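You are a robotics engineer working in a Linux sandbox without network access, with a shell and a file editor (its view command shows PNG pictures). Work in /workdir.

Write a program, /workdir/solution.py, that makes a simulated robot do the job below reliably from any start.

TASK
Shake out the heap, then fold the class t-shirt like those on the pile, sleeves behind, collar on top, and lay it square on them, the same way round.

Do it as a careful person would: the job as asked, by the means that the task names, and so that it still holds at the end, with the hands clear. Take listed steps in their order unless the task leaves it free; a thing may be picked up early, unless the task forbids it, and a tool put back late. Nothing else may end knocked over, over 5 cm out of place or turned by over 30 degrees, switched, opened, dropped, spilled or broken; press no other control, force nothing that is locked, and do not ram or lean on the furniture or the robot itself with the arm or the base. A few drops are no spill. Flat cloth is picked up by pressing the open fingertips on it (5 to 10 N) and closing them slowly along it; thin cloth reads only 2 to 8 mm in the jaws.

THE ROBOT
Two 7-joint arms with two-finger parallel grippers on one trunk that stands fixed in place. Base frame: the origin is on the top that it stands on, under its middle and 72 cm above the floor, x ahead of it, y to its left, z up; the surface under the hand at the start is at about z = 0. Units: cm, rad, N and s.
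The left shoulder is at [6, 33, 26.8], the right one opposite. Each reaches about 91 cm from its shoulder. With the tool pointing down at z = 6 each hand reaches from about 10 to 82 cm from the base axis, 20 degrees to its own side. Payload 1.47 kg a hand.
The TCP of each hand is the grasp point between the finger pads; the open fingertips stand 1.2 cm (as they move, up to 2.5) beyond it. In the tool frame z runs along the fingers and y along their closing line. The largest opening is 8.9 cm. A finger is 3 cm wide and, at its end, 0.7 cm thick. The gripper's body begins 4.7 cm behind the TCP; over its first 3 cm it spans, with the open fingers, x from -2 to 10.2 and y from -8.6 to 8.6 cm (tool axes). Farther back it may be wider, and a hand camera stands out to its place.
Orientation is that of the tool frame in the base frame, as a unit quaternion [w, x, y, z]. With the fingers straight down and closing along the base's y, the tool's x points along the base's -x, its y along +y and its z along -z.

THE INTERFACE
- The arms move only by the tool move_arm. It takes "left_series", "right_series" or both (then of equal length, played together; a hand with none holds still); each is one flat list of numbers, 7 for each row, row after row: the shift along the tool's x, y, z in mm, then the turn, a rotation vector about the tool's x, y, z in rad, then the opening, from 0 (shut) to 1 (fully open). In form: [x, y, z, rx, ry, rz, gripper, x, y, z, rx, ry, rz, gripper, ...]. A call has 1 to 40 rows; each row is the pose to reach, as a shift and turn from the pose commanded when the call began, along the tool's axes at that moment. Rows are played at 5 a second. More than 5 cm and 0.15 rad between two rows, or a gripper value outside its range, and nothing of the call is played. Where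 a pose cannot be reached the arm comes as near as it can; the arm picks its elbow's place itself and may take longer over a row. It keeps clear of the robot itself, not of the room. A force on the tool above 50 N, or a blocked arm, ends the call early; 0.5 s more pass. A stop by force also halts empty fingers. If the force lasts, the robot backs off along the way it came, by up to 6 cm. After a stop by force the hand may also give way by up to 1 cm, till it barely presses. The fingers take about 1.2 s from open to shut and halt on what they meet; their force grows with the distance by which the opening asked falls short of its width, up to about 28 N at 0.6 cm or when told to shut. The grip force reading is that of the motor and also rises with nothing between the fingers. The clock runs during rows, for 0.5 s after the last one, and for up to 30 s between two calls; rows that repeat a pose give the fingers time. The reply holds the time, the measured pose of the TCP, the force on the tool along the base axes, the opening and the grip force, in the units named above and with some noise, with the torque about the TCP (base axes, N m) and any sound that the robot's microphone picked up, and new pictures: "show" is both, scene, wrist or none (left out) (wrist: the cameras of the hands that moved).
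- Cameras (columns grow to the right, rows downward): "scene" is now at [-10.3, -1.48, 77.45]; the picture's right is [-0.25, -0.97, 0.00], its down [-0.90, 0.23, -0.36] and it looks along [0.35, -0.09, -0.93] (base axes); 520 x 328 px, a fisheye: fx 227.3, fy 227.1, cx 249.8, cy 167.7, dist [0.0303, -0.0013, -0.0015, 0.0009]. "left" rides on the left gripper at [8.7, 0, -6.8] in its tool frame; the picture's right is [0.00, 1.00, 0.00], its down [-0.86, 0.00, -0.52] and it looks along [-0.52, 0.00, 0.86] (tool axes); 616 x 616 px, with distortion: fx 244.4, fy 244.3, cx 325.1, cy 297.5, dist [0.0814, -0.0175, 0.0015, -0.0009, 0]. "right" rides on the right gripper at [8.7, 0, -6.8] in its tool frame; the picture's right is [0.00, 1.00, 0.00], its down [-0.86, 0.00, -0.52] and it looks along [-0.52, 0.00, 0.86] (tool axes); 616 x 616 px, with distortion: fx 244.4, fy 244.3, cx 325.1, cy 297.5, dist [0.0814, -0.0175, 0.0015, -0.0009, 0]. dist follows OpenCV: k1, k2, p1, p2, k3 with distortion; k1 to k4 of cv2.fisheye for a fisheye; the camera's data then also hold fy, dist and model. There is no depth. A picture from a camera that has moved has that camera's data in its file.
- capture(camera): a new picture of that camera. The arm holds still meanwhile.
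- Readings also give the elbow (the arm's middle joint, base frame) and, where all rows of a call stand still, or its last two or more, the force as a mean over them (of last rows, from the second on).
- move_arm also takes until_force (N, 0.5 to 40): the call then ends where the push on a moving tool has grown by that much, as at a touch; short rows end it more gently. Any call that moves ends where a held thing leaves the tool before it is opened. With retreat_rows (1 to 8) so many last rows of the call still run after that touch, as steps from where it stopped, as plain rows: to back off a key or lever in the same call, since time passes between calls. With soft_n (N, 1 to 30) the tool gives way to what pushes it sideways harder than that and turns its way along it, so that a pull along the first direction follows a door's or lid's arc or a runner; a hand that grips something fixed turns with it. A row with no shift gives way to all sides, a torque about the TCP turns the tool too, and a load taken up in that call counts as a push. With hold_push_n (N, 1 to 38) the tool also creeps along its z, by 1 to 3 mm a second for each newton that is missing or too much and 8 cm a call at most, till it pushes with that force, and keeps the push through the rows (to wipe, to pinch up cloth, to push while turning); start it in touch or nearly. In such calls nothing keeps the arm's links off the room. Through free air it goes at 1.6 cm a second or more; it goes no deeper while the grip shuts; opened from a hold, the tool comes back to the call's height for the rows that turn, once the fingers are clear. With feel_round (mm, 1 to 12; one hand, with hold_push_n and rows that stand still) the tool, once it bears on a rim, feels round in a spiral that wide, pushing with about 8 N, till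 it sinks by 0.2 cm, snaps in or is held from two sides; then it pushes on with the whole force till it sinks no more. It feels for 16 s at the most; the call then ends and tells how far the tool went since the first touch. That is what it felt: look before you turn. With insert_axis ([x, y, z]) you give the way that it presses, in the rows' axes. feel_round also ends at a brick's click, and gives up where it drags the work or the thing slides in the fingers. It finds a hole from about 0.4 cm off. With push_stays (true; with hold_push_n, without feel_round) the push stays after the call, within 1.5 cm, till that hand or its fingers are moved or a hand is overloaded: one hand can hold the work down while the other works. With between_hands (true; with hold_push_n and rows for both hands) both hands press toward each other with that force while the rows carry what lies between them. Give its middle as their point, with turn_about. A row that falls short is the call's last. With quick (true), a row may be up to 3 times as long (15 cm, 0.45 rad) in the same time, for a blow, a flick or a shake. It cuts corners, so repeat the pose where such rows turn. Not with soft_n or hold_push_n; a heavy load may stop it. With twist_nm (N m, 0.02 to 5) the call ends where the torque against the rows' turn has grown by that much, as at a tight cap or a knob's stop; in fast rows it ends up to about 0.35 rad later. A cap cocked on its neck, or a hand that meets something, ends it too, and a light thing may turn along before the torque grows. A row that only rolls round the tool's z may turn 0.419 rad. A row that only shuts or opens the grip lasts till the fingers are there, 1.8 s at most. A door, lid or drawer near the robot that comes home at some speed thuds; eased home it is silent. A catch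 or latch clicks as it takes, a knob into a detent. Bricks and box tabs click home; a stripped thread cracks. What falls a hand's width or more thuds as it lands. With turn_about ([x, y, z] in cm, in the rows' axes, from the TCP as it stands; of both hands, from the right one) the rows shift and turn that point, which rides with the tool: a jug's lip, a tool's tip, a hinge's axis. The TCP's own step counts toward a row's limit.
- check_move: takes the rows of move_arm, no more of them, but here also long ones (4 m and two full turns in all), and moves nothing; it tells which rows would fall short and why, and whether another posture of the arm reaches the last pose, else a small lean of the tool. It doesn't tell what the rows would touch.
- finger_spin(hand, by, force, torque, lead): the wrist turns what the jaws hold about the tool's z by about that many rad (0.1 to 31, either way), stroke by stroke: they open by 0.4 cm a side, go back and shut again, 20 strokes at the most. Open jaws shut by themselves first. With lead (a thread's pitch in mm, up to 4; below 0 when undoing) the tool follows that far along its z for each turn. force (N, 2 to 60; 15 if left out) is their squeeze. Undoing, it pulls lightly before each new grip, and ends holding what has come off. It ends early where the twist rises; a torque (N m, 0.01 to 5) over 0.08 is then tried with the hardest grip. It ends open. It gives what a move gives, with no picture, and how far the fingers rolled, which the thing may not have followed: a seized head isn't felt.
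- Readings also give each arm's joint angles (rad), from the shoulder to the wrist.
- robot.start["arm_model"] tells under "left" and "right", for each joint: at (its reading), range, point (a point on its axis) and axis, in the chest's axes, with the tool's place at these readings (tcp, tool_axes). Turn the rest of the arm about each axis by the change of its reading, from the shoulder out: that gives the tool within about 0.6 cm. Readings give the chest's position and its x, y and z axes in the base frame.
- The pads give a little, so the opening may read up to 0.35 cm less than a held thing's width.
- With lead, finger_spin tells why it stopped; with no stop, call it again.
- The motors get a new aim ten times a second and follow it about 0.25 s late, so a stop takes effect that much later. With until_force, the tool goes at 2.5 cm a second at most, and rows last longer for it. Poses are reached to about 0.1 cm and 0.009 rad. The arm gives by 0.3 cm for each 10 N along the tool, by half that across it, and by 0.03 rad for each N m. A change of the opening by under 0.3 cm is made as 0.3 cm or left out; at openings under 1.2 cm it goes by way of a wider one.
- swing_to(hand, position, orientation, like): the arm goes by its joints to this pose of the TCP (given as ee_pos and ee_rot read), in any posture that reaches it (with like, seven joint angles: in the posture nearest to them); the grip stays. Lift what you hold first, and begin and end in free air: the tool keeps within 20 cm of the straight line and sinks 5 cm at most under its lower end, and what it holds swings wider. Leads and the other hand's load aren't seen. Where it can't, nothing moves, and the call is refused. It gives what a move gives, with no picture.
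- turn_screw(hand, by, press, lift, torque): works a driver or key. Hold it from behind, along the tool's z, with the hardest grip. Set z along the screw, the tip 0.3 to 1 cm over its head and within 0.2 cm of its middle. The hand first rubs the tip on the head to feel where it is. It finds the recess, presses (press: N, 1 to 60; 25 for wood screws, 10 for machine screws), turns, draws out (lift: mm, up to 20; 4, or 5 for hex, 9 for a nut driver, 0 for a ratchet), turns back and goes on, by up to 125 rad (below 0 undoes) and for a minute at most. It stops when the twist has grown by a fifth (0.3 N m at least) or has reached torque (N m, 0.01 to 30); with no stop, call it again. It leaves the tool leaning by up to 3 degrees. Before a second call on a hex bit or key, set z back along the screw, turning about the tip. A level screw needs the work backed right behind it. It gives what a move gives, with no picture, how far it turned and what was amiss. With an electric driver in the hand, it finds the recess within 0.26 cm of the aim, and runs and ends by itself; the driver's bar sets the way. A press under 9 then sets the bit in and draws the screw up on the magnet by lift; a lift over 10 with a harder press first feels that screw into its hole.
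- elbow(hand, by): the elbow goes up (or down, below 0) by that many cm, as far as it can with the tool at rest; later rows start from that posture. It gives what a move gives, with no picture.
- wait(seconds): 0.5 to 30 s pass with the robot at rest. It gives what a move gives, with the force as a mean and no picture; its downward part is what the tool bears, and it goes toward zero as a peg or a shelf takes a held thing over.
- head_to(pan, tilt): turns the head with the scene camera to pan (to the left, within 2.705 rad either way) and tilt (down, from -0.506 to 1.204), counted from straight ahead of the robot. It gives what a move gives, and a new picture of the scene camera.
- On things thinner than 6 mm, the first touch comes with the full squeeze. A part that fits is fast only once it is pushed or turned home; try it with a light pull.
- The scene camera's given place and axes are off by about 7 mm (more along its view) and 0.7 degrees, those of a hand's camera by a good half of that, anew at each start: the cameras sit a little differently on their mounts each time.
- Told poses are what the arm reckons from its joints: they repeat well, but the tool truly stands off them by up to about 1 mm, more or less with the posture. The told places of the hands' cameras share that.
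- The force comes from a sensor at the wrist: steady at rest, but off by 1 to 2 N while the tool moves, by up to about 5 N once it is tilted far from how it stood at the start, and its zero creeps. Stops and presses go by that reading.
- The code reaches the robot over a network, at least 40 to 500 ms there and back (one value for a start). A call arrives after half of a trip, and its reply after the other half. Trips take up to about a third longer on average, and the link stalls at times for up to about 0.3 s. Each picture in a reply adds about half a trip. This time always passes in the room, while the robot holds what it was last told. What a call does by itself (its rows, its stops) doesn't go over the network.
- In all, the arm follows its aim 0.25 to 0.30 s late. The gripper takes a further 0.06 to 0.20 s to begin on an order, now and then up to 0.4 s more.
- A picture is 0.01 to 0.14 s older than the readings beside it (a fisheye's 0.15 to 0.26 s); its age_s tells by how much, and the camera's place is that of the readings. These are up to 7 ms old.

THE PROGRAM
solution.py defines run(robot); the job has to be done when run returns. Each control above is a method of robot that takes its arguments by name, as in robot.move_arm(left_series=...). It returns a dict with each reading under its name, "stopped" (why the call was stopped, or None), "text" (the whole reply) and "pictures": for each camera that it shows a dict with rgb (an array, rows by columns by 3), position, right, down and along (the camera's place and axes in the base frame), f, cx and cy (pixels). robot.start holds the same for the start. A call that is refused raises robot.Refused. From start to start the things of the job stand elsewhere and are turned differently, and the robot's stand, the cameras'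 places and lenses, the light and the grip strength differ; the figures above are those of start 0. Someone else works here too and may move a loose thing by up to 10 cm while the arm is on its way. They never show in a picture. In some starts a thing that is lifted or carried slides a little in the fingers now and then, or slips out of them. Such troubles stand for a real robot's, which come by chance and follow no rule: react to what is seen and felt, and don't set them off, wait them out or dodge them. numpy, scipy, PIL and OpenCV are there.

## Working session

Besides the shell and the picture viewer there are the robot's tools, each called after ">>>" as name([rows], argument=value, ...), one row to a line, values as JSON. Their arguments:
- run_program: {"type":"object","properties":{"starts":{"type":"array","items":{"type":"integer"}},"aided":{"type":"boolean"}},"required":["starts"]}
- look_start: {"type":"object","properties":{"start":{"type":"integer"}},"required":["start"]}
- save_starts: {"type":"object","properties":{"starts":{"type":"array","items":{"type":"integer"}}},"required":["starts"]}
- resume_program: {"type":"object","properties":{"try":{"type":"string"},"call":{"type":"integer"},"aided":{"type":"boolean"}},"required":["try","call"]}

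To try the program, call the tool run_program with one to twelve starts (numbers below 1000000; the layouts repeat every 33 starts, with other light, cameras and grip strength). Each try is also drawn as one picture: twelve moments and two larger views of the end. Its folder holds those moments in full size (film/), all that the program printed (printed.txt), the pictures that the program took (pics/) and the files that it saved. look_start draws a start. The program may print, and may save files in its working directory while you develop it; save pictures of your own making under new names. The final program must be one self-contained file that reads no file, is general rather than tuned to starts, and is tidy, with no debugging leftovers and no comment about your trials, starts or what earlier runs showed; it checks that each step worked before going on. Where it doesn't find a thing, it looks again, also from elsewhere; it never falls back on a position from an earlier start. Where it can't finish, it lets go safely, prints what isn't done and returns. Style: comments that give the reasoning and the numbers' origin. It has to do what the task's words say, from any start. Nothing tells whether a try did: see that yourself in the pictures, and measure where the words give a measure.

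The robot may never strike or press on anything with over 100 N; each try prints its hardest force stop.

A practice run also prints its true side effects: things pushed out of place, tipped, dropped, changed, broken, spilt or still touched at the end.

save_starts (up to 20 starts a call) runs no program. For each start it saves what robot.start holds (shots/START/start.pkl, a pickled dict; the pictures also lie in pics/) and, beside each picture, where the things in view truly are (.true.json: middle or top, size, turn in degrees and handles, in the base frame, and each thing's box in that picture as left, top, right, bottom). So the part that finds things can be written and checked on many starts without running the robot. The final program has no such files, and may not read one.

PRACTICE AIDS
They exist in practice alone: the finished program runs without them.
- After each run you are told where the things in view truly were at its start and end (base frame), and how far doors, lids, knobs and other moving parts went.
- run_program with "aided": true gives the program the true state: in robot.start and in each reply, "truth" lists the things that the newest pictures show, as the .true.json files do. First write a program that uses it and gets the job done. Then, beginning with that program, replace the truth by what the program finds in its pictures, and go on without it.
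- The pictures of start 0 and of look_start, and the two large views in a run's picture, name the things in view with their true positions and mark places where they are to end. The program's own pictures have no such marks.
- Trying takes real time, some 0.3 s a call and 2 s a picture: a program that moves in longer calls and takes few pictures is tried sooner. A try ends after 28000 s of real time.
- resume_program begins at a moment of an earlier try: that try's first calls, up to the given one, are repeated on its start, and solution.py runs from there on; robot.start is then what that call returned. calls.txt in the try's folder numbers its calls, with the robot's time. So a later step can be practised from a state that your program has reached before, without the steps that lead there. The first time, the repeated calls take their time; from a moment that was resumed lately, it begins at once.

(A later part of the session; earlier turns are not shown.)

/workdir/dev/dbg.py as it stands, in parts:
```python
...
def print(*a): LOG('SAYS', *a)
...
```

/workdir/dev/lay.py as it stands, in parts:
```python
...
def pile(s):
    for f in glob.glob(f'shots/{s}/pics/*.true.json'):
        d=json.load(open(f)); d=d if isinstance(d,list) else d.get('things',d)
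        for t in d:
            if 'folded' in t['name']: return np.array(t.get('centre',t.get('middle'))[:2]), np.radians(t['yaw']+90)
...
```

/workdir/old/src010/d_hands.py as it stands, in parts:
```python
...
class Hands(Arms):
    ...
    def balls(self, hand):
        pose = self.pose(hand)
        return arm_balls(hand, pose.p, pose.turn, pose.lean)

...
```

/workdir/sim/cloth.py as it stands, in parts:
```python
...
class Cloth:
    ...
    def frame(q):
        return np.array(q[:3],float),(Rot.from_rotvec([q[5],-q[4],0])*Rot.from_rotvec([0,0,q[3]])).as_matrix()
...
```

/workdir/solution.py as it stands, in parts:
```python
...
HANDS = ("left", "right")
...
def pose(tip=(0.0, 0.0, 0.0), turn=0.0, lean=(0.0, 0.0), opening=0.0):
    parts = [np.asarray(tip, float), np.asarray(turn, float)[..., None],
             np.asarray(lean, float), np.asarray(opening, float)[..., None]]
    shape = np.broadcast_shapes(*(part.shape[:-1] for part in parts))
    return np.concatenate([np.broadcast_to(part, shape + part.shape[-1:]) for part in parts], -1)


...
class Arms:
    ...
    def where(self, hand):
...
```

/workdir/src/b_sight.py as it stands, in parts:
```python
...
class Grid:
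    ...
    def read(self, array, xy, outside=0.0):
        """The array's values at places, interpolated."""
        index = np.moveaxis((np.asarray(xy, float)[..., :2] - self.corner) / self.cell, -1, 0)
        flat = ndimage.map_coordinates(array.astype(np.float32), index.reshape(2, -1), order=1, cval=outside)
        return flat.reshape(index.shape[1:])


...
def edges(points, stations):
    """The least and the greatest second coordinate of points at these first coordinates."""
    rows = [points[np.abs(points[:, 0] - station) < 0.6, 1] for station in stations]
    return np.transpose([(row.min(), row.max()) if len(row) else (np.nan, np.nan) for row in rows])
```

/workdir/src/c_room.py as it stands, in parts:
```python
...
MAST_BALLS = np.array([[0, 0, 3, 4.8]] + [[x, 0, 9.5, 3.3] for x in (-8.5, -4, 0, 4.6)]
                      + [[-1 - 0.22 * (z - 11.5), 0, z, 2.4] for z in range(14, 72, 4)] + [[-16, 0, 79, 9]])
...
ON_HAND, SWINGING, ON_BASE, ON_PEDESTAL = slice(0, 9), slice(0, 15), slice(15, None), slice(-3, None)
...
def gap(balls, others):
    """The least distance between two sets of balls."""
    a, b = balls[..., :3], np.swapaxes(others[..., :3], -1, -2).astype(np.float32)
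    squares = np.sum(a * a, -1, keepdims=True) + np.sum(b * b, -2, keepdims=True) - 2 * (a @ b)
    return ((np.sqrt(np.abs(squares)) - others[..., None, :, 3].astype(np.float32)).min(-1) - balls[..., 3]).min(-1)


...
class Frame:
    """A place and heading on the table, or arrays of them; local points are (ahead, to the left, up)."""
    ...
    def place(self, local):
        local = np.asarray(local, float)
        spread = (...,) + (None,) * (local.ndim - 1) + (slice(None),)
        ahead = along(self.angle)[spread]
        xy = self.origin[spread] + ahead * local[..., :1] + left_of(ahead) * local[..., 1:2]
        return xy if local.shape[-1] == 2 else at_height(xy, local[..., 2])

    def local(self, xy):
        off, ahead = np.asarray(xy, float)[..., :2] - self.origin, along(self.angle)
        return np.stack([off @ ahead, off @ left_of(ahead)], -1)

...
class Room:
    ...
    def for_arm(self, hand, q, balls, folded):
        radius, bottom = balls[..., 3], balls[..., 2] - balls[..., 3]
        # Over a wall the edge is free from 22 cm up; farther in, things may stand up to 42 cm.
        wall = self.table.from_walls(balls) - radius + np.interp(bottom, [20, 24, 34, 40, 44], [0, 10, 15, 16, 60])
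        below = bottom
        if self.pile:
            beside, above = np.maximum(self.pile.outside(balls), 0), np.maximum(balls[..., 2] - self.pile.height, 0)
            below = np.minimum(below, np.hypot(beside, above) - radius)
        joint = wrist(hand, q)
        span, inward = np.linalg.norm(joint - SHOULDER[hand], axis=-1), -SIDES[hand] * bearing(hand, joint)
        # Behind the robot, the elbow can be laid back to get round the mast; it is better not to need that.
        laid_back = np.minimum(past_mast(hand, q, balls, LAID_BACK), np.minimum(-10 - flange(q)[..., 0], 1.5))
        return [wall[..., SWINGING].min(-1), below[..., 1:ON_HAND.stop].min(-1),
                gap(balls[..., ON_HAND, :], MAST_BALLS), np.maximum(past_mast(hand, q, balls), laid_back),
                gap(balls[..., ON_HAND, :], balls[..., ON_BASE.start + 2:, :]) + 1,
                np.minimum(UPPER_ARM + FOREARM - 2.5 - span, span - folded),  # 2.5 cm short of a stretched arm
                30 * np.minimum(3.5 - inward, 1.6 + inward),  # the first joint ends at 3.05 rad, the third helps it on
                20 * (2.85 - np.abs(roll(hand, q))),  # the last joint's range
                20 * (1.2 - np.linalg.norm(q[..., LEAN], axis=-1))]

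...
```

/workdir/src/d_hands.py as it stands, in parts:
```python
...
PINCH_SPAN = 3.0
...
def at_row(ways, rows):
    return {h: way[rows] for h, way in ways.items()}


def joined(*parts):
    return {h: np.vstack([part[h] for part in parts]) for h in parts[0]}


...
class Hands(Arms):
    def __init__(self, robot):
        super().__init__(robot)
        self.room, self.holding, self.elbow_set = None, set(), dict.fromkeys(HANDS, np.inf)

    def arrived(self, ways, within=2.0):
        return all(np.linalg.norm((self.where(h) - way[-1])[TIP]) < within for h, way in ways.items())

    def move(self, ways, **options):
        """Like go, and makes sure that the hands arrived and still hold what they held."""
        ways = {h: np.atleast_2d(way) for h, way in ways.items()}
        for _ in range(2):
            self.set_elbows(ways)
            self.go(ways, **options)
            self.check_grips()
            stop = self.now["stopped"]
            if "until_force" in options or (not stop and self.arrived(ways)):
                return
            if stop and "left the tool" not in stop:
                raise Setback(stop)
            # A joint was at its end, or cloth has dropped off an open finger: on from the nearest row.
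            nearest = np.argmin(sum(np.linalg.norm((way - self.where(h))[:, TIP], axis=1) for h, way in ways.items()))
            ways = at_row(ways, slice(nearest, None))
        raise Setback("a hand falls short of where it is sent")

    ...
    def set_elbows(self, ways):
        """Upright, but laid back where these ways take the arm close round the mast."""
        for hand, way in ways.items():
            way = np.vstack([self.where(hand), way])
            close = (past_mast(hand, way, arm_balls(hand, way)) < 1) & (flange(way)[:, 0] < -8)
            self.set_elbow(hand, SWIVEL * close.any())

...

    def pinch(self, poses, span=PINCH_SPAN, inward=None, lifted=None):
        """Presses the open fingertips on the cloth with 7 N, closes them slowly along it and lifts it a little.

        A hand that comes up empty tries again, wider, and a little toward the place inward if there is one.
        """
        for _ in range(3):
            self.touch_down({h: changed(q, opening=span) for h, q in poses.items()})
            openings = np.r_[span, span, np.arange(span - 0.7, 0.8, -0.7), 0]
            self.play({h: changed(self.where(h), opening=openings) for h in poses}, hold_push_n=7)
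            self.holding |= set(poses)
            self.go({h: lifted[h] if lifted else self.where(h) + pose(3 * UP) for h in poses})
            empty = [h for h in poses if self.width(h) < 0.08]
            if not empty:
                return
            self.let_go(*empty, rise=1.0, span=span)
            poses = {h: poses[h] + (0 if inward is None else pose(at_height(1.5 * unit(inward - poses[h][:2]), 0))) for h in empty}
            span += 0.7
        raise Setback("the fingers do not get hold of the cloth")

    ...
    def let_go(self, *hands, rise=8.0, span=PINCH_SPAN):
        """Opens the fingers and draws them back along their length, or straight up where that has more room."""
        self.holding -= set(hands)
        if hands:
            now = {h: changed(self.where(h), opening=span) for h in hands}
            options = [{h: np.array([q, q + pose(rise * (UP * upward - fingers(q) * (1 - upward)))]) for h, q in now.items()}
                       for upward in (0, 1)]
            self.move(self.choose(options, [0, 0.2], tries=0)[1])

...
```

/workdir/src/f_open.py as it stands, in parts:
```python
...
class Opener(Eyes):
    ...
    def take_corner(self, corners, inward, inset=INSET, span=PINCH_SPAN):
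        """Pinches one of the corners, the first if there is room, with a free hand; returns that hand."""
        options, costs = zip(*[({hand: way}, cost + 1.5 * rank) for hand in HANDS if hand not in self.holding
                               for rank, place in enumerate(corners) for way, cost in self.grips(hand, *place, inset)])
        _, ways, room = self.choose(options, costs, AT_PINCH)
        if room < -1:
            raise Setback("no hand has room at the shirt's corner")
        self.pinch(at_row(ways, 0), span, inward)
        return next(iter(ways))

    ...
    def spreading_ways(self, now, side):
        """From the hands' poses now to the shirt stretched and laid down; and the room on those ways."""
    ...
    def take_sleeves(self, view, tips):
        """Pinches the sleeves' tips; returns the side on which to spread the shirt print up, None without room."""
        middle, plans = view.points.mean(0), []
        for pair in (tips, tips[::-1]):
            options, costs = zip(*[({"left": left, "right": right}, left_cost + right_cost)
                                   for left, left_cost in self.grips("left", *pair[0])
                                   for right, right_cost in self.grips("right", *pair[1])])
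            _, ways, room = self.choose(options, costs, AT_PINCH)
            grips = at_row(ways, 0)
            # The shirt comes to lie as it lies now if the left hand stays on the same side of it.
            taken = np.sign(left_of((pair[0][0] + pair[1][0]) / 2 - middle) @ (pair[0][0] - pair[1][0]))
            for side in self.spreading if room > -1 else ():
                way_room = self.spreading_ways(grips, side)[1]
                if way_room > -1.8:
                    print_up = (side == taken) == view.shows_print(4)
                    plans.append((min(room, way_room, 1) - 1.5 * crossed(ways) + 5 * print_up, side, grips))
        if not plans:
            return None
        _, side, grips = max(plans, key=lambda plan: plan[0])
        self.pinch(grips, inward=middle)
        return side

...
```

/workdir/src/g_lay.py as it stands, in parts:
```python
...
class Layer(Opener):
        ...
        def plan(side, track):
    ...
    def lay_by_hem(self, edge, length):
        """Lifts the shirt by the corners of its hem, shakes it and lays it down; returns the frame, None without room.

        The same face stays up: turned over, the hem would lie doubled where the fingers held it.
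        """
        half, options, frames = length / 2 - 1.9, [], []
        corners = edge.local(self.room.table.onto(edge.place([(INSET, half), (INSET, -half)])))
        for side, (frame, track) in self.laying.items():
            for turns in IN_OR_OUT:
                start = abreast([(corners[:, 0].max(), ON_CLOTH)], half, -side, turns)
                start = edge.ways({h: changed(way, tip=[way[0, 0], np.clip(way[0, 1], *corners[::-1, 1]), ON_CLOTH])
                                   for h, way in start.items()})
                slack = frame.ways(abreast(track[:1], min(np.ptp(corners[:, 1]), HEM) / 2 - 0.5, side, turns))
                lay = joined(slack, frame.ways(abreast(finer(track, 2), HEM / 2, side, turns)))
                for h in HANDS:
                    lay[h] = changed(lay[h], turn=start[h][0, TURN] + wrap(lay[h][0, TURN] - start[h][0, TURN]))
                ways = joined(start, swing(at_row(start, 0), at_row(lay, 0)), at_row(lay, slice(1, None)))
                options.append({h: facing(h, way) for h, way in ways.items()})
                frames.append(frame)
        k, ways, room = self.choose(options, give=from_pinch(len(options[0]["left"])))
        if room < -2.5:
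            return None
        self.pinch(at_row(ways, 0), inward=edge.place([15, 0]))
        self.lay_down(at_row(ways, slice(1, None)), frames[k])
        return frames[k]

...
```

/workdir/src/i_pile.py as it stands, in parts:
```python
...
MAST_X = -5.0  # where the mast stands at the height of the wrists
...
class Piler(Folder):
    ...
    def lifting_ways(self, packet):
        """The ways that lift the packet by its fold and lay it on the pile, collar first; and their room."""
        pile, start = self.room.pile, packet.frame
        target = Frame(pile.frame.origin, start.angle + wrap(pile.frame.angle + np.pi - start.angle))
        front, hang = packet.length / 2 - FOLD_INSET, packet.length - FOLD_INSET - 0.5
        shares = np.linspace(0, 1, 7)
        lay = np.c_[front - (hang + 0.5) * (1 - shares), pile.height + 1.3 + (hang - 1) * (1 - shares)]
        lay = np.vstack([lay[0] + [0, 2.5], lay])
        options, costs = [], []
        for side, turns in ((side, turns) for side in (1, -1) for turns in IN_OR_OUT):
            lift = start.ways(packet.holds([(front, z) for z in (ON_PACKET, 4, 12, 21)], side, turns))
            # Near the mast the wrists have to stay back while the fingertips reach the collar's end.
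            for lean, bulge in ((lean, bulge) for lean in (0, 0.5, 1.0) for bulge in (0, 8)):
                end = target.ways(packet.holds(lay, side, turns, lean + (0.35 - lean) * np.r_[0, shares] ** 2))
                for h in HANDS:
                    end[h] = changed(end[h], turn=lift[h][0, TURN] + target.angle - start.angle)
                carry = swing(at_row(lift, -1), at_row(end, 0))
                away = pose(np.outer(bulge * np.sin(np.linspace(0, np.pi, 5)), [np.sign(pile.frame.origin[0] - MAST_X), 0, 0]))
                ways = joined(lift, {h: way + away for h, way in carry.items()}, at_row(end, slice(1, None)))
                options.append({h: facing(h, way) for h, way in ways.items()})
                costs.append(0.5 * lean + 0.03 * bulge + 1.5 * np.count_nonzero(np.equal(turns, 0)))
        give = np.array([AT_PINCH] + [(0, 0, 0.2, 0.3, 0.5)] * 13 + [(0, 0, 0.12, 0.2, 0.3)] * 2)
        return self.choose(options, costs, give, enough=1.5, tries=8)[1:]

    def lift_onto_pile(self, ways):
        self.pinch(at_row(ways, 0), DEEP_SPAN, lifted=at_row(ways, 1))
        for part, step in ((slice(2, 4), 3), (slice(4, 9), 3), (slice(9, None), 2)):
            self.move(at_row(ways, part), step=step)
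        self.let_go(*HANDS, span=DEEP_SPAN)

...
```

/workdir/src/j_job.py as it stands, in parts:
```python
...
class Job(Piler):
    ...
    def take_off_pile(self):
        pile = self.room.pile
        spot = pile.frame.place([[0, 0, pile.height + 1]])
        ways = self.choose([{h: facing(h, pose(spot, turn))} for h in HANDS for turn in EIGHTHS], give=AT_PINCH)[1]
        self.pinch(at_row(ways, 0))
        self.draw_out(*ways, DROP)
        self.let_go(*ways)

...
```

```bash
cd /workdir; cat > /tmp/p1.py <<'E'
import sys; sys.path.insert(0,'/tmp'); from ed import *
sub('src/c_room.py','gap(balls[..., ON_HAND, :], MAST_BALLS), np','gap(balls[..., ON_HAND, :], MAST_BALLS) - 0.7, np')
sub('src/d_hands.py','''        self.room, self.holding, self.elbow_set = None, set(), dict.fromkeys(HANDS, np.inf)

    def arrived(self, ways, within=2.0):''','''        self.room, self.holding, self.elbow_set = None, set(), dict.fromkeys(HANDS, np.inf)
        self.ahead = {}  # the ways that the hands are to go with what they pinch

    def arrived(self, ways, within):''')
sub('src/d_hands.py','def move(self, ways, **options):','def move(self, ways, within=2.0, **options):')
sub('src/d_hands.py','self.arrived(ways)):','self.arrived(ways, within)):')
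sub('src/d_hands.py','''            way = np.vstack([self.where(hand), way])
            close''','''            way = np.vstack([self.where(hand), way, self.ahead.get(hand, way)])
            close''')
sub('src/d_hands.py','''    def pinch(self, poses, span=PINCH_SPAN, inward=None, lifted=None):
        """Presses the open fingertips on the cloth with 7 N, closes them slowly along it and lifts it a little.

        A hand that comes up empty tries again, wider, and a little toward the place inward if there is one.
        """
        for _ in range(3):
''','''    def pinch(self, ways, span=PINCH_SPAN, inward=None, lifted=None):
        """At the ways' first poses, presses the open fingertips on the cloth with 7 N, closes them slowly and lifts it.

        A hand that comes up empty tries again, wider, and a little toward the place inward if there is one.
        """
        poses = at_row(ways, 0)
        for _ in range(3):
            self.ahead.update(ways)
''')
sub('src/d_hands.py','''        self.holding -= set(hands)
        if hands:''','''        self.holding -= set(hands)
        self.ahead = {h: way for h, way in self.ahead.items() if h in self.holding}
        if hands:''')
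sub('src/f_open.py','self.pinch(at_row(ways, 0), span, inward)','self.pinch(ways, span, inward)')
sub('src/f_open.py','''                way_room = self.spreading_ways(grips, side)[1]''','''                onward, way_room = self.spreading_ways(grips, side)''')
sub('src/f_open.py','''5 * print_up, side, grips))''','''5 * print_up, side, joined(ways, onward)))''')
sub('src/f_open.py','''        _, side, grips = max(plans, key=lambda plan: plan[0])
        self.pinch(grips, inward=middle)''','''        _, side, ways = max(plans, key=lambda plan: plan[0])
        self.pinch(ways, inward=middle)''')
sub('src/g_lay.py','self.pinch(at_row(ways, 0), inward','self.pinch(ways, inward')
sub('src/h_fold.py','self.pinch(at_row(ways, 0), span','self.pinch(ways, span')
sub('src/i_pile.py','self.pinch(at_row(ways, 0), DEEP','self.pinch(ways, DEEP')
sub('src/j_job.py','self.pinch(at_row(ways, 0))','self.pinch(ways)')
sub('src/i_pile.py','''            for lean, bulge in ((lean, bulge) for lean in (0, 0.5, 1.0) for bulge in (0, 8)):''','''            for lean in (0, 0.35, 0.7, 1.0):''')
sub('src/i_pile.py','''                away = pose(np.outer(bulge * np.sin(np.linspace(0, np.pi, 5)), [np.sign(pile.frame.origin[0] - MAST_X), 0, 0]))
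''','')
sub('src/i_pile.py','''        options, costs = [], []
        for side, turns in ((side''','''        # It is carried in a bow, so that what hangs keeps off the bar under the mast.
        away = pose(np.outer(10 * np.sin(np.linspace(0, np.pi, 5)), [np.sign(pile.frame.origin[0] - MAST_X), 0, 0]))
        options, costs = [], []
        for side, turns in ((side''')
sub('src/i_pile.py','0.5 * lean + 0.03 * bulge + 1.5','0.5 * lean + 1.5')
sub('src/i_pile.py','''        for part, step in ((slice(2, 4), 3), (slice(4, 9), 3), (slice(9, None), 2)):
            self.move(at_row(ways, part), step=step)''','''        # Close by the mast a hand may fall a little short; that is put right on the pile.
        for part, step in ((slice(2, 4), 3), (slice(4, 9), 3), (slice(9, None), 2)):
            self.move(at_row(ways, part), within=4.0, step=step)''')
E
python3 /tmp/p1.py; cat src/*.py dev/dbg.py dev/e15.py /tmp/dbgm.py > solution.py; W=900 bash dev/mocks.sh 15 4 21 5
```

```text
== 15 bf 1: -0.4 -1: 0.3;bf 1: 1.6 -1: 1.2;final L-1: 32,20 -108 L1: 19,-24 48 S1: 21,-16 51 S-1: 40,-19 132; sleeves -1; hem [1]; station -5.0,13.6 174; T3 lr 30 0.2 0.06; 144 t=323.6 c=24]
== 4 bf 1: -0.4 -1: 0.3;bf 1: 1.6 -1: 1.4;final L-1: 32,20 -108 L1: 19,-24 48 S1: 21,-16 51 S-1: 40,-18 135; sleeves -1; hem [1]; station -3.6,15.0 168; T3 lr 30 0.5 0.12; 140 t=315.4 c=24]
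== 21 bf 1: -0.4 -1: -0.2;bf 1: 1.2 -1: 0.6;final L-1: 33,18 -111 L1: 19,-24 48 S1: 21,-15 51 S-1: 39,-18 135; sleeves -1; hem [1]; station -3.6,15.0 168; T3 lr 29 0.4 0.11; 144 t=316.8 c=22]
== 5 bf 1: -0.4 -1: 0.3;bf 1: 2.4 -1: 1.4;final L-1: 50,-6 171 L1: 20,-22 51 S1: 23,-14 51 S-1: 44,-9 150; sleeves -1; hem [1]; station -3.6,13.6 168; push l 1 -1.1 0.00; why push [(3, 'lspan', -0.4), (4, 'lspan', -1.0), (5, 'lspan', -1.3), (6, 'lspan', -1.6), (7, 'lspan', -1.4), (8, 'lspan', -1.1), (9, 'lspan', -0.5), (10, 'lspan', 0.3)] {'left': '16.6,13.0,0.6,-0.2,0.0,-0.0'}; T3 lr 23 -0.9 0.16; why T3 [(0, 'rmastH', -0.9)] {'left': '-10.5,21.6,0.6,-1.7,0.0,-0.0', 'right': '-12.8,9.0,0.6,4.4,0.1,0.1'}; 142 t=316.4 c=25]
```

```bash
cd /workdir; cat dev/lg.sh dev/vs.py; for d in runs/024_*; do echo "== $d: $(grep -v '^[0-9]' $d/log.txt | grep -v 'truth\|^pile\|^bf\|^final\|room\|lack' | tr -s ' ' | tr '\n' ';' | cut -c1-1500)"; done
```

```text
# lg.sh run starts...: the lines of the log that are not calls, and the calls that stopped
r=$1; shift
for s in "$@"; do echo "== $s: $(sed -e 's/ q[-0-9.,]*//g' runs/${r}_start$s/log.txt | grep -v 'truth look\|^final\|Traceback\|File \|\^\^\|^\[\]' | awk '/^[0-9]+ \[/{n=$1; if ($0 ~ /stopped|short|blocked/ && $0 !~ /as much as was asked/) print substr($0,1,260); next} {print "@" n " " substr($0,1,150)}' | tr -s ' ' | tr '\n' ';')"; done
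import sys,glob,cv2,numpy as np
# vs.py run size starts... : one row of top views for each start
run=sys.argv[1]; H=int(sys.argv[2]); rows=[]; N=1560//H
for s in sys.argv[3:]:
    s,*sl=s.split(':'); fs=sorted(glob.glob(f'runs/{run}_start{s}/v[0-9]*.png'))
    if sl: fs=fs[slice(*[int(x) if x else None for x in (sl+[''])[:2]])]
    for f in fs:
        im=cv2.resize(cv2.imread(f),(H,H),interpolation=cv2.INTER_AREA); cv2.putText(im,s+' '+f.split('/')[-1][4:-4],(2,11),0,.42,(255,255,255),1); rows.append(im)
rows+=[rows[0]*0]*(-len(rows)%N)
cv2.imwrite('v/a.jpg',np.vstack([np.hstack(rows[i:i+N]) for i in range(0,len(rows),N)]),[cv2.IMWRITE_JPEG_QUALITY,90])
== runs/024_start66: layout None taut 0.0; diag;SAYS At 119 s: a hand falls short of where it is sent.; diag;SAYS At 213 s: a hand falls short of where it is sent.; diag;SAYS At 317 s: a hand falls short of where it is sent.; diag;SAYS At 419 s: a hand falls short of where it is sent.;OVERTIME;
== runs/024_start67: layout None taut 0.0; diag; sleeves 1 print 0; sleeves -1 print 0; hem [1] 30.8; notflat t=277 41.9,31.1 print 0 15,16,16,16,16,16,19,20,19 15,16,15,16,16,16,18,18,18 rough 4; sleeves 1 print 0; sleeves -1 print 0; hem [1] 31.2; notflat t=396 41.8,31.5 print 0 16,16,16,16,16,16,20,20,19 15,16,16,16,16,16,19,19,17 rough 4; sleeves 1 print 0; sleeves -1 print 0; hem [1] 31.2; notflat t=515 41.2,31.6 print 0 16,16,16,16,16,16,19,20,19 15,16,16,16,16,16,19,19,18 rough 4;OVERTIME;
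== runs/024_start69: layout None taut 0.0; diag; sleeves -1 print 0; sleeves 1 print 0; hem [-1] 30.4; FLAT t=302 41.8,31.2 print 19 -13.7,0.2 16,16,16,16,16,16,22,24,17 16,16,16,16,16,16,20,21,18 rough 5; held 0.48,0.40; held 0.48,0.40;SAYS At 374 s: a side of the shirt does not stay folded under.; hem [] 33.2; sleeves 1 print 19; sleeves -1 print 12; sleeves -1 print 25; hem [1] 30.6; FLAT t=583 41.3,31.9 print 21 -13.3,0.3 15,16,16,16,16,16,19,20,18 15,16,16,16,16,16,19,19,19 rough 5; held 0.44,0.32; side 23.5,23.2,22.8,26.6,25.1 rough 4; held 0.44,0.36; side 18.1,18.4,17.9,17.9,18.0 rough 4; held 0.76,0.72; packet 26,-10 53 LW 22.3,19.4 w 18.3,19.0,20.0,20.1,19.7 out 0.3,0.6 fill 0.85 pr 2.1,-2.7 rough 5; station -7.6,12.2 -171; packet 19,12 166 LW 22.5,19.4 w 18.3,18.5,20.1,20.1,19.6 out 0.2,0.7 fill 0.84 pr 2.2,-2.5 rough 6; packet 15,13 -179 LW 24.4,20.7 w 18.5,19.5,20.5,20.8,19.3 out 0.6,1.1 fill 0.75 pr 1.9,-3.1 rough 6 is not square; FAULT ['is not square']; diag;OVERTIME;
== runs/024_start70: layout None taut 0.0; diag; sleeves 1 print 25; hem [-1] 30.4; FLAT t=222 42.0,31.5 print 21 -14.2,0.3 16,16,16,16,16,16,22,23,18 16,16,16,16,16,16,19,21,19 rough 4; held 0.33,0.45; side 24.0,22.9,22.1,24.0,25.0 rough 5; held 0.39,0.39; side 17.1,16.8,16.3,16.3,16.8 rough 5; held 0.69,0.60; packet 36,5 -157 LW 22.2,19.3 w 16.8,17.7,19.7,20.6,19.8 out 0.4,0.8 fill 0.82 pr 3.3,-2.7 rough 6 is not square; FAULT ['is not square']; station -7.6,12.2 -168; packet 20,12 173 LW 22.4,18.8 w 16.9,17.1,18.9,20.2,19.1 out 0.1,0.9 fill 0.85 pr 3.2,-3.4 rough 7;SAYS At 355 s: the shirt is not where it was expected.; diag; sleeves -1 print 23; hem [1] 29.1; FLAT t=541 41.9,31.7 print 19 -13.8,0.1 16,16,16,16,16,16,19,19,19 16,16,16,16,16,16,20,20,19 rough 5; held 0.39,0.36; side 23.7,23.4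,23.2,27.8,27.6 rough 5; held 0.36,0.39; side 18.6,18.5,18.6,18.8,19.1 rough 4; held 0.60,0.63; packet 26,-13 43 LW 22.6,21.0 w 19.1,19.5,21.4,22.0,21.6 out 0.3,0.8 fill 0.92 pr 2.0,-1.3 rough 7; station -6.4,13.6 -171; packet 21,13 162 LW 23.0,21.0 w 19.1,19.8,21.4,21.7,21.4 out 0.5,1.1 fill 0.91 pr 2.4,-0.7 rough 5;SAYS At 685 s: the shirt is not where it was expected.; diag; sleeves -1 print 23;OVERTIME;
== runs/024_start72: layout None taut 0.0; diag; sleeves 1 print 0; hem [-1] 30.9; notflat t=242 40.3,31.8 print 21 -12.4,0.9 16,16,16,16,16,16,16,18,19 16,16,16,16,16,16,21,21,11 rough 4; sleeves 1 print 21; hem [-1] 31.5; notflat t=326 40.4,31.6 print 19 -12.7,0.0 16,16,16,16,16,16,17,18,20 16,16,16,16,16,16,23,19,9 rough 4; sleeves 1 print 19; hem [-1] 31.4; notflat t=420 41.1,31.9 print 20 -12.9,0.3 16,16,16,16,16,16,17,19,20 15,16,16,16,16,16,22,19,9 rough 4; sleeves 1 print 20; hem [-1] 31.6;OVERTIME;
== runs/024_start73: layout None taut 0.0; diag;SAYS At 140 s: a hand falls short of where it is sent.; diag;SAYS At 236 s: a hand falls short of where it is sent.; diag;SAYS At 339 s: a hand falls short of where it is sent.; diag;SAYS At 437 s: a hand falls short of where it is sent.;SAYS The shirt is let go where it is: a hand falls short of where it is sent;OVERTIME;
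== runs/024_start76: layout None taut 0.0;SAYS Not done: a hand falls short of where it is sent.;
== runs/024_start79: layout None taut 0.0; diag; sleeves 1 print 1; sleeves 1 print 0; hem [1] 30.3; FLAT t=290 41.6,31.7 print 18 -13.9,0.9 16,16,16,16,16,16,19,18,18 16,16,16,16,16,16,19,19,19 rough 6; held 0.35,0.35; side 23.8,23.6,23.3,26.4,26.7 rough 4; held 0.45,0.35; side 18.1,18.1,17.9,17.9,18.4 rough 4; held 0.66,0.73; packet 28,-14 46 LW 22.5,19.3 w 18.4,18.2,19.5,20.5,19.8 out 0.3,0.6 fill 0.94 pr 1.7,-1.3 rough 6; station -7.6,12.2 -168; packet 20,12 167 LW 22.6,19.3 w 18.6,18.1,19.5,20.5,19.7 out 0.3,0.7 fill 0.95 pr 1.7,-1.5 rough 6; packet 16,13 -179 LW 24.3,20.8 w 18.7,19.5,20.3,20.0,19.8 out 0.8,0.9 fill 0.83 pr 2.0,-1.8 rough 5; diag; sleeves -1 print 0; diag; sleeves -1 print 0; diag; sleeves 1 print 0;OVERTIME;
== runs/024_start81: layout None taut 0.0; diag; sleeves -1 print 0; sleeves 1 print 0; hem [1] 30.3; notflat t=276 42.5,31.7 print 0 16,16,16,16,16,16,19,20,19 16,16,16,16,16,16,20,19,19 rough 4; sleeves -1 print 0; sleeves 1 print 0; hem [1] 31.1; notflat t=415 41.7,32.1 print 0 16,16,16,16,16,16,20,21,18 16,16,16,16,16,16,19,20,19 rough 4; sleeves 1 print 0; sleeves -1 print 0; hem [1] 31.4;OVERTIME;
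== runs/024_start84: layout None taut 0.0; diag; sleeves 1 print 0; sleeves -1 print 0; hem [1] 31.2; notflat t=342 41.8,31.4 print 0 15,16,16,16,16,16,17,18,17 16,16,16,16,16,16,20,19,19 rough 4; sleeves -1 print 0; sleeves -1 print 0; hem [1] 31.2; notflat t=481 41.9,31.6 print 0 16,16,16,16,16,16,20,19,19 16,16,16,16,16,16,21,20,18 rough 3; sleeves -1 print 0;OVERTIME;
== runs/024_start87: layout None taut 0.0; diag; sleeves -1 print 0; sleeves 1 print 0; hem [1] 31.1; notflat t=360 42.1,32.1 print 0 16,16,16,16,16,16,22,21,19 15,16,16,16,16,16,20,20,19 rough 4; sleeves -1 print 0; hem [1] 30.9; FLAT t=458 41.1,32.3 print 15 -13.5,0.4 16,16,16,16,16,16,19,19,18 15,16,16,16,16,16,19,20,19 rough 5; held 0.32,0.39; side 23.8,23.6,22.9,26.1,25.5 rough 4; held 0.39,0.37;SAYS At 511 s: a side of the shirt does not stay folded under.; diag; sleeves -1 print 0; diag; sleeves 1 print 0; sleeves -1 print 0; hem [-1] 30.8; notflat t=892 41.7,31.0 print 4 -14.7,-1.7 16,16,15,15,15,15,21,23,17 16,16,16,15,15,15,16,17,19 rough 5;OVERTIME;
== runs/024_start88: layout None taut 0.0; diag; sleeves -1 print 21; hem [1] 30.3; FLAT t=237 41.8,31.7 print 16 -13.8,0.6 16,16,16,16,16,16,19,19,18 15,16,16,16,16,16,19,19,18 rough 5; held 0.39,0.39; side 23.4,23.4,23.1,27.0,24.9 rough 5; held 0.39,0.37; side 17.4,17.8,17.7,17.7,17.7 rough 4; held 0.71,0.64; packet 27,-11 42 LW 22.1,19.8 w 17.4,18.2,19.8,21.3,21.8 out 0.4,1.1 fill 0.93 pr 1.9,-1.8 rough 7; station -9.0,16.2 165; packet 20,12 166 LW 22.9,19.6 w 17.5,17.8,19.6,21.2,21.8 out 0.4,1.3 fill 0.92 pr 1.7,-1.8 rough 5;SAYS At 362 s: the shirt is not where it was expected.; diag; sleeves -1 print 0; hem [1] 33.1; notflat t=563 37.8,39.0 print 0 18,19,20,20,20,20,20,19,17 18,18,19,20,20,20,21,21,4 rough 7; sleeves 1 print 0; hem [-1] 26.2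; FLAT t=641 40.6,31.0 print 16 -13.5,-1.1 15,16,15,15,15,15,17,19,19 15,15,15,16,15,15,16,16,15 rough 6; held 0.39,0.39; side 22.5,22.1,21.6,22.1,20.0 rough 5; held 0.32,0.44; side 18.1,16.6,16.7,17.5,17.6 rough 5; held 0.64,0.69; packet 35,5 -155 LW 22.3,19.3 w 17.1,18.2,20.0,21.2,19.0 out 0.2,1.3 fill 0.92 pr 3.0,-1.9 rough 6; station -9.0,16.2 165; packet 19,12 170 LW 22.5,19.8 w 17.0,18.4,20.5,21.4,20.7 out 0.1,1.2 fill 0.92 pr 2.9,-2.4 rough 7;SAYS At 780 s: the shirt is not where it was expected.; diag;OVERTIME;
```

```bash
cd /workdir; for s in 69 70 79 87 88; do ls runs/024_start$s/v*.png | xargs -n1 basename | tr '\n' ' '; echo; done; python3 - <<'E'
import glob,cv2,numpy as np
rows=[];H=260
for s in (69,70,79,88,87):
    for f in sorted(glob.glob(f'/workdir/runs/024_start{s}/v[0-9]*.png')):
        if 'fold' in f or ('see_pa' in f and 'fold' in prev):
            im=cv2.resize(cv2.imread(f),(H,H),interpolation=cv2.INTER_AREA); cv2.putText(im,f'{s} '+f.split('/')[-1][4:-4],(2,11),0,.42,(255,255,255),1); rows.append(im)
        prev=f
N=6; rows+=[rows[0]*0]*(-len(rows)%N)
cv2.imwrite('/workdir/v/a.jpg',np.vstack([np.hstack(rows[i:i+N]) for i in range(0,len(rows),N)]),[cv2.IMWRITE_JPEG_QUALITY,90])
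E
```

```text
v01_29find_shir.png v02_44take_diag.png v03_54take_diag.png v04_65spread.png v05_80spread.png v06_100spread.png v07_117lay_flat.png v08_132fold_side.png v09_147fold_side.png v10_157find_shir.png v11_174spread.png v12_189spread.png v13_206spread.png v14_223lay_flat.png v15_233fold_side.png v16_244fold_side.png v17_262see_packe.png v18_281see_packe.png v19_305see_packe.png v20_316find_shir.png v21_328take_diag.png v22_336take_diag.png 
v01_33find_shir.png v02_49take_diag.png v03_58take_diag.png v04_70spread.png v05_87spread.png v06_105lay_flat.png v07_118fold_side.png v08_129fold_side.png v09_140see_packe.png v10_161see_packe.png v11_182find_shir.png v12_191take_diag.png v13_204take_diag.png v14_218spread.png v15_233spread.png v16_249lay_flat.png v17_262fold_side.png v18_276fold_side.png v19_288see_packe.png v20_307see_packe.png v21_338find_shir.png v22_350take_diag.png v23_361take_diag.png v24_378spread.png v25_392spread.png 
v01_31find_shir.png v02_45take_diag.png v03_56take_diag.png v04_73spread.png v05_89spread.png v06_106spread.png v07_126lay_flat.png v08_136fold_side.png v09_147fold_side.png v10_158see_packe.png v11_175see_packe.png v12_199see_packe.png v13_210find_shir.png v14_222take_diag.png v15_230take_diag.png v16_243spread.png v17_259spread.png v18_273take_diag.png v19_282take_diag.png v20_295spread.png v21_308spread.png v22_323take_diag.png v23_331take_diag.png v24_344spread.png 
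v01_69find_shir.png v02_79take_diag.png v03_92take_diag.png v04_104spread.png v05_120spread.png v06_138spread.png v07_157lay_flat.png v08_181spread.png v09_196lay_flat.png v10_206fold_side.png v11_218fold_side.png v12_228find_shir.png v13_244take_diag.png v14_252take_diag.png v15_266spread.png v16_278spread.png v17_291take_diag.png v18_300take_diag.png v19_313spread.png v20_329spread.png v21_345spread.png v22_363lay_flat.png 
v01_31find_shir.png v02_47take_diag.png v03_56take_diag.png v04_73spread.png v05_85spread.png v06_103lay_flat.png v07_115fold_side.png v08_128fold_side.png v09_140see_packe.png v10_153see_packe.png v11_178find_shir.png v12_188take_diag.png v13_199take_diag.png v14_213spread.png v15_237spread.png v16_255lay_flat.png v17_273spread.png v18_291lay_flat.png v19_304fold_side.png v20_315fold_side.png v21_329see_packe.png v22_349see_packe.png v23_379find_shir.png v24_392take_diag.png v25_409take_diag.png v26_421spread.png 
```

View /workdir/v/a.jpg

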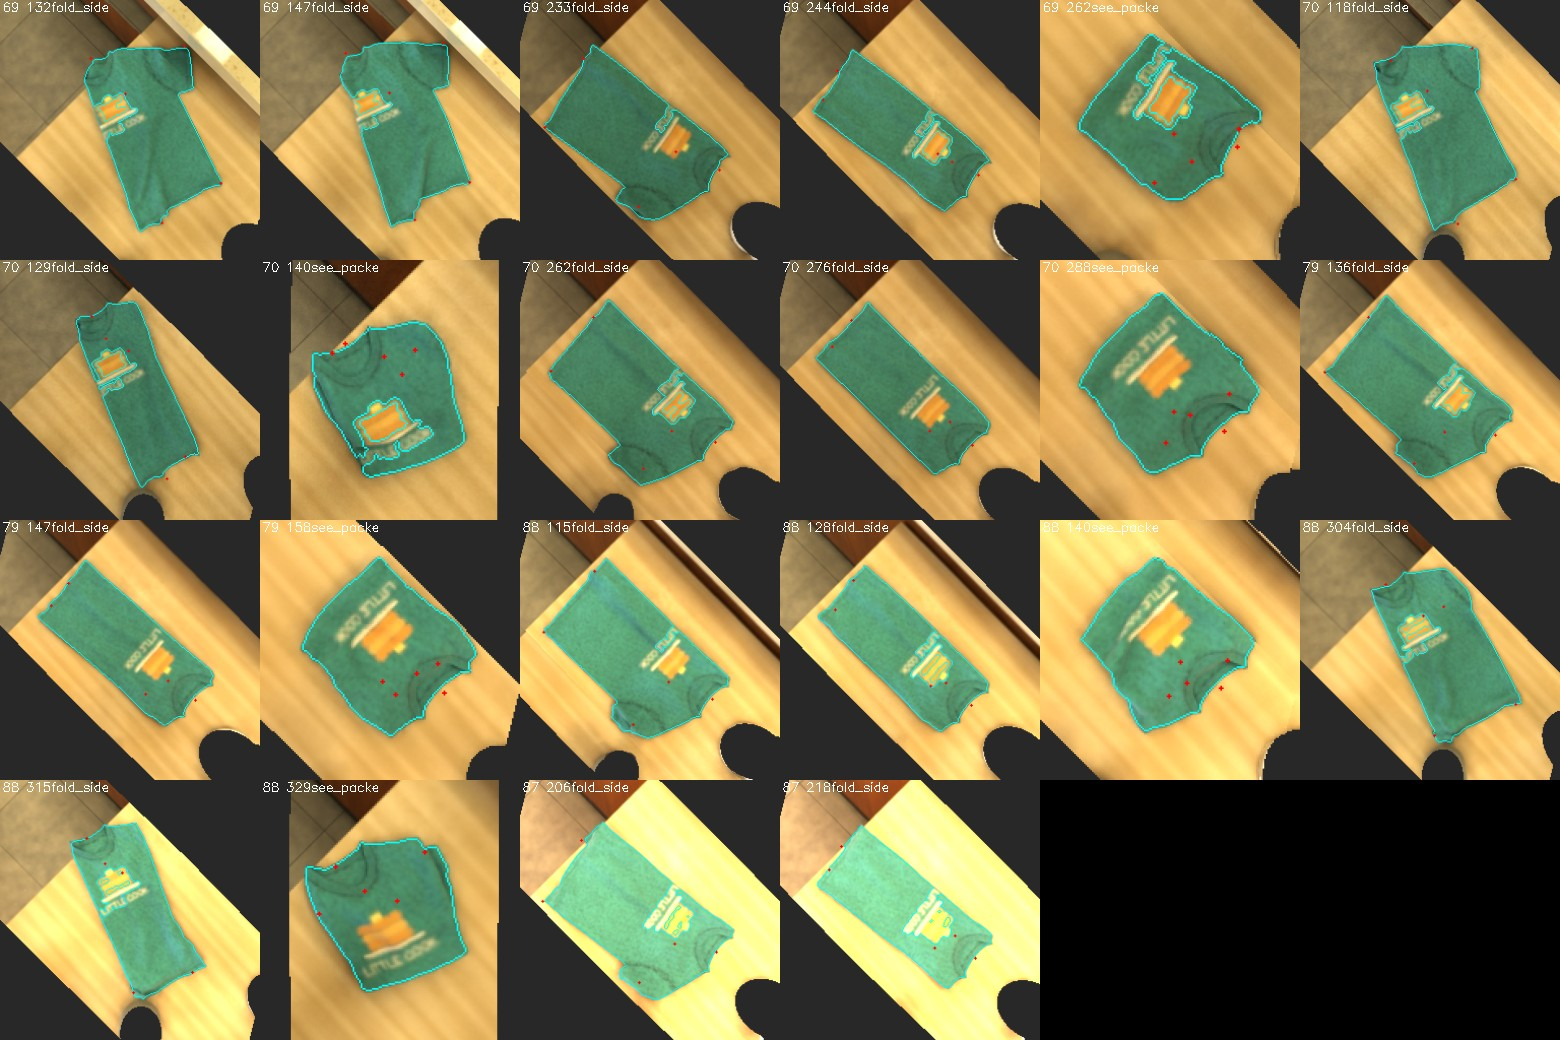

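```bash
cd /workdir; cat > /tmp/q2.py <<'E'
import glob,pickle,sys
exec(''.join(open(f).read() for f in sorted(glob.glob('/workdir/src/*.py'))))
np.set_printoptions(precision=1,suppress=True,linewidth=200)
def load(run,s,n):
    c,m,sh,pr=pickle.load(open(f'/workdir/runs/{run}_start{s}/v{n:02d}.pkl','rb')); m=np.unpackbits(m)[:sh[0]*sh[1]].reshape(sh)>0
    return c+np.argwhere(m)*.25,pr.astype(float)
import re
def prof(run,s,n,ang,tag):
    P,pr=load(run,s,n)
    f=Frame(pr.mean(0),np.radians(ang))
    for _ in range(3):
        l=f.local(P); tips=[]
        for sg in (1,-1):
            q=l[(sg*l[:,1]>2)&(sg*l[:,1]<8.5)]; tips.append(q[q[:,0]>q[:,0].max()-.5].mean(0))
        mid=np.mean(tips,0); f2=Frame(f.place(mid),f.angle+np.arctan2(mid[1],mid[0]))
        f=Frame(f.origin,f2.angle)
    l=f2.local(P); r,le=edges(l,-np.array([3,6,10,14,18,21,27,33,38]))
    print(s,tag,'tips',np.array(tips).ravel(),'first',le,'second',-r)
for s,ns,a in ((69,(14,15,16,17),-128),(70,(6,7,8,9),23),(70,(16,17,18,19),-135),(79,(7,8,9,10),-134),(88,(6,7,8,9),-138),(88,(18,19,20,21),25)):
    for n,t in zip(ns,('flat','f1  ','f2  ','pack')): prof('024',s,n,a,t)
E
python3 /tmp/q2.py; ls runs/024_start87/pics | head -50 | tr '\n' ' '
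```

```text
69 flat tips [12.1  4.4 14.1 -4.4] first [12.9 16.8 19.2 19.3 17.7 15.4 14.9 14.4 13.9] second [17.5 19.5 19.5 19.9 16.8 16.8 17.1 17.3 17.2]
69 f1   tips [11.7  4.  13.6 -4.3] first [6.3 6.3 6.2 6.1 6.  5.7 5.5 5.5 5.3] second [17.3 19.6 19.9 20.8 16.9 17.  17.4 18.  18.3]
69 f2   tips [12.2  4.9 13.1 -4.9] first [6.2 6.3 6.5 6.6 6.2 6.4 6.5 6.3 6.2] second [11.4 11.7 11.5 11.3 11.4 11.4 11.8 12.  11.9]
69 pack tips [12.9  5.1 12.7 -5.1] first [6.6 7.  7.1 7.  6.8 6.9 nan nan nan] second [12.  13.1 13.1 12.4 11.8 11.5  nan  nan  nan]
70 flat tips [12.2  4.1 14.5 -4.1] first [10.  17.3 23.5 22.3 20.  15.4 14.8 14.3 14. ] second [17.1 21.4 20.2 18.4 16.6 16.8 16.8 17.1 17.7]
70 f1   tips [13.   3.3 14.5 -3.5] first [5.  5.4 5.4 4.9 4.6 4.4 4.2 4.1 3.8] second [17.7 20.4 19.4 18.3 17.2 17.6 18.4 19.3 19.9]
70 f2   tips [13.1  3.4 14.4 -3.6] first [5.5 5.9 5.5 5.1 4.4 4.2 3.7 2.8 2.4] second [10.6 10.8 11.1 11.2 11.7 12.1 13.1 14.2 14.8]
70 pack tips [14.2  4.5 13.8 -4.5] first [6.6 6.9 6.9 6.3 5.8 5.4 nan nan nan] second [12.6 13.5 13.4 12.1 11.  10.4  nan  nan  nan]
70 flat tips [14.   5.2 14.1 -5.2] first [13.1 18.6 18.9 18.7 18.  16.  15.7 15.4 15.3] second [13.9 19.5 20.  20.1 20.1 16.2 16.2 15.9 16.1]
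70 f1   tips [13.1  5.3 13.4 -5.3] first [7.  7.3 7.3 7.2 7.1 7.2 7.2 7.4 7.4] second [15.1 20.3 20.4 20.6 16.4 16.1 16.1 16.  16.2]
70 f2   tips [13.   5.2 13.3 -5. ] first [7.5 7.8 7.8 8.  7.8 7.9 8.2 8.3 8.5] second [11.3 11.1 11.1 11.  10.8 10.7 10.4 10.2 10.1]
70 pack tips [13.2  5.  12.9 -5. ] first [9.  9.8 9.5 8.7 8.3 8.3 nan nan nan] second [12.3 12.4 12.1 11.1 10.6 10.8  nan  nan  nan]
79 flat tips [13.5  5.3 13.8 -5.3] first [12.5 16.8 17.8 18.  14.9 14.9 14.7 14.6 14.2] second [14.8 19.5 19.5 19.5 16.9 16.8 17.  17.1 17.1]
79 f1   tips [12.7  4.7 13.7 -4.7] first [7.4 7.3 6.7 6.7 6.4 6.5 6.5 6.5 6.4] second [15.8 19.6 19.5 20.  16.6 16.7 16.9 17.1 17.4]
79 f2   tips [12.9  5.1 13.4 -5.1] first [7.6 7.5 7.2 7.  6.8 6.8 6.6 6.4 6. ] second [10.2 10.9 11.  10.9 11.  11.2 11.5 11.8 12.1]
79 pack tips [12.7  5.  12.4 -5. ] first [8.5 8.9 8.4 7.9 7.8 8.  nan nan nan] second [10.9 11.6 11.4 10.6 10.4 10.2  nan  nan  nan]
88 flat tips [13.7  5.1 13.6 -5.1] first [12.4 17.1 18.7 18.8 19.  15.4 15.3 15.  14.9] second [14.9 18.3 19.6 19.8 16.8 16.6 16.6 16.5 16.3]
88 f1   tips [13.2  5.1 13.5 -5.1] first [6.8 6.8 6.6 6.7 6.6 6.6 6.8 6.9 7. ] second [14.8 18.3 20.7 20.2 16.4 16.4 16.4 16.5 16.5]
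88 f2   tips [12.7  5.1 13.2 -5.1] first [7.  7.  7.  6.9 6.7 6.7 6.6 6.2 5.8] second [10.3 10.8 10.9 10.8 10.8 11.  11.2 11.3 11.2]
88 pack tips [12.5  5.  12.6 -5. ] first [8.8 8.7 8.  7.6 7.3 6.9 nan nan nan] second [13.  12.9 11.8 10.7 10.4  8.7  nan  nan  nan]
88 flat tips [12.2  2.6 13.8 -2.6] first [12.1 18.1 21.  19.  16.6 15.9 15.5 15.1 14.6] second [12.8 13.8 14.9 14.6 14.6 15.1 15.5 16.1 16.5]
88 f1   tips [13.4  4.3 13.4 -4.2] first [5.6 5.9 6.2 6.4 6.6 6.9 7.3 7.8 8.6] second [12.8 14.6 15.7 15.4 14.5 14.7 14.7 14.6 14.5]
88 f2   tips [13.7  4.1 14.  -4.1] first [5.9 6.  6.2 6.3 6.3 6.6 6.7 7.1 7.2] second [11.5 11.6 11.4 10.9 10.5 10.   9.3  9.8 10.9]
88 pack tips [14.8  4.3 13.3 -4.3] first [6.8 7.3 7.3 7.2 7.6 5.9 nan nan nan] second [ 9.2 12.2 13.6 12.2 10.3  9.2  nan  nan  nan]
000_left.json 000_left.png 000_right.json 000_right.png 000_scene.json 000_scene.png 002_scene.json 002_scene.png 003_scene.json 003_scene.png 004_scene.json 004_scene.png 009_left.json 009_left.png 011_left.json 011_left.png 019_right.json 019_right.png 023_right.json 023_right.png 026_right.json 026_right.png 029_right.json 029_right.png 032_scene.json 032_scene.png 033_scene.json 033_scene.png 034_scene.json 034_scene.png 039_left.json 039_left.png 041_left.json 041_left.png 044_right.json 044_right.png 046_right.json 046_right.png 048_scene.json 048_scene.png 049_scene.json 049_scene.png 050_scene.json 050_scene.png 055_left.json 055_left.png 058_left.json 058_left.png 063_right.json 063_right.png 
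```

```bash
cd /workdir; python3 - <<'E'
import glob,cv2,numpy as np,json,re
ims=[]
for s,n in ((70,288),(88,140),(79,158)):
    f=glob.glob(f'runs/024_start{s}/v*_{n}see*.png')[0]; im=cv2.imread(f); im=cv2.resize(im,None,fx=3.2,fy=3.2,interpolation=cv2.INTER_CUBIC); g=im.astype(float); ims.append(np.clip((g-20)*1.5,0,255).astype('u1'))
cv2.imwrite('v/a.jpg',np.hstack(ims),[cv2.IMWRITE_JPEG_QUALITY,90])
E
for s in 70 79 88; do grep -B1 '   packet' runs/024_start$s/log.txt | grep truth | cut -c1-200; done; cat runs/024_start87/calls.txt | sed -n '204,220p' | cut -c1-80; ls runs/024_start87/pics | grep png | tr '\n' ' '
```

```text
   truth look own [[43.0, 14.0, 0.2], [43.3, 1.2, 0.4], [42.3, 5.8, 0.2], [39.6, 3.2, 0.7]] neck [44.5, 12.0, 0.2] open 0.28 top 4.4 corners [[43.4, 16.7, 2.6], [24.7, 9.1, 1.1], [30.1, -6.8, 1.4], [4
   truth look own [[31.4, 15.6, 0.2], [25.1, 4.3, 0.3], [26.4, 9.3, 0.5], [23.2, 8.0, 0.6]] neck [31.1, 13.4, 0.2] open 0.27 top 4.2 corners [[32.5, 17.5, 3.6], [11.7, 20.4, 2.8], [9.2, 4.4, 1.3], [27
   truth look own [[25.5, -22.4, 0.4], [17.9, -12.6, 0.5], [22.1, -16.5, 1.2], [22.6, -13.9, 0.5]] neck [19.7, -21.7, 0.2] open 0.32 top 3.7 corners [[40.3, -12.1, 3.0], [26.0, 0.3, 2.0], [12.4, -11.0
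   truth look own [[29.8, 16.2, 0.4], [24.3, 5.3, 0.6], [25.6, 10.7, 1.3], [23.3, 10.1, 0.5]] neck [31.5, 10.5, 0.2] open 0.32 top 4.1 corners [[33.4, 17.7, 3.1], [14.1, 25.1, 3.6], [8.1, 7.6, 1.5], [
   truth look own [[26.1, -21.5, 0.8], [21.2, -15.1, 0.9], [24.6, -18.2, 1.5], [23.3, -13.0, 1.6]] neck [21.6, -22.4, 0.2] open 0.3 top 3.8 corners [[42.4, -12.4, 1.8], [28.7, -0.4, 1.7], [14.9, -14.1
   truth look own [[27.1, 14.6, 0.9], [24.4, 7.0, 0.9], [25.0, 11.6, 1.4], [21.5, 7.7, 1.3]] neck [30.2, 11.3, 0.2] open 0.3 top 3.6 corners [[31.8, 18.9, 1.3], [10.7, 23.7, 1.9], [7.6, 5.6, 1.4], [26
   truth look own [[23.4, 15.4, 0.9], [20.8, 7.9, 0.9], [21.3, 12.4, 1.4], [17.8, 8.4, 1.3]] neck [26.6, 12.1, 0.2] open 0.31 top 3.6 corners [[28.1, 19.8, 1.3], [6.9, 24.5, 1.8], [4.0, 6.3, 1.4], [23
   truth look own [[24.4, -20.8, 0.2], [18.9, -11.8, 1.0], [20.9, -14.6, 0.9], [24.1, -13.6, 1.6]] neck [20.1, -19.9, 0.2] open 0.3 top 4.5 corners [[39.6, -9.9, 2.3], [27.3, 1.6, 1.3], [12.4, -8.3, 1
   truth look own [[28.6, 15.7, 0.2], [24.7, 5.7, 1.0], [25.7, 9.1, 0.8], [23.1, 11.1, 0.7]] neck [30.5, 11.6, 0.2] open 0.31 top 4.0 corners [[31.0, 20.5, 0.8], [10.6, 21.8, 2.2], [7.9, 5.1, 1.8], [2
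   truth look own [[34.6, 15.4, 1.6], [44.3, -0.9, 0.2], [38.3, 8.5, 1.3], [36.8, 3.3, 0.5]] neck [42.0, 13.0, 0.2] open 0.29 top 4.0 corners [[41.2, 17.2, 2.8], [22.3, 8.6, 1.8], [27.9, -7.1, 2.6], [
   truth look own [[25.4, 21.2, 1.6], [24.2, 2.1, 0.3], [24.4, 13.4, 1.2], [20.4, 10.0, 0.5]] neck [30.0, 15.1, 0.2] open 0.29 top 3.9 corners [[31.7, 18.8, 3.0], [11.1, 22.8, 2.5], [7.1, 6.6, 2.8], [
204 482.4 s elbow
205 486.5 s move_arm
206 486.8 s capture
207 488.7 s elbow
208 491.4 s move_arm
209 492.8 s move_arm
210 496.7 s move_arm
211 498.0 s move_arm
212 500.1 s move_arm
213 503.9 s move_arm
214 505.3 s elbow
215 506.8 s move_arm
216 508.3 s elbow
217 511.4 s move_arm
218 511.7 s capture
219 513.5 s elbow
220 515.9 s move_arm
000_left.png 000_right.png 000_scene.png 002_scene.png 003_scene.png 004_scene.png 009_left.png 011_left.png 019_right.png 023_right.png 026_right.png 029_right.png 032_scene.png 033_scene.png 034_scene.png 039_left.png 041_left.png 044_right.png 046_right.png 048_scene.png 049_scene.png 050_scene.png 055_left.png 058_left.png 063_right.png 065_right.png 072_left.png 074_left.png 078_scene.png 083_right.png 095_right.png 111_left.png 126_left.png 145_right.png 165_left.png 167_left.png 184_left.png 188_right.png 210_left.png 215_right.png 228_left.png 231_right.png 242_right.png 255_right.png 261_scene.png 262_scene.png 263_scene.png 266_right.png 283_left.png 292_right.png 305_left.png 307_left.png 320_right.png 334_left.png 344_right.png 355_left.png 357_left.png 372_left.png 374_left.png 389_right.png 391_right.png 408_left.png 410_left.png 
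```

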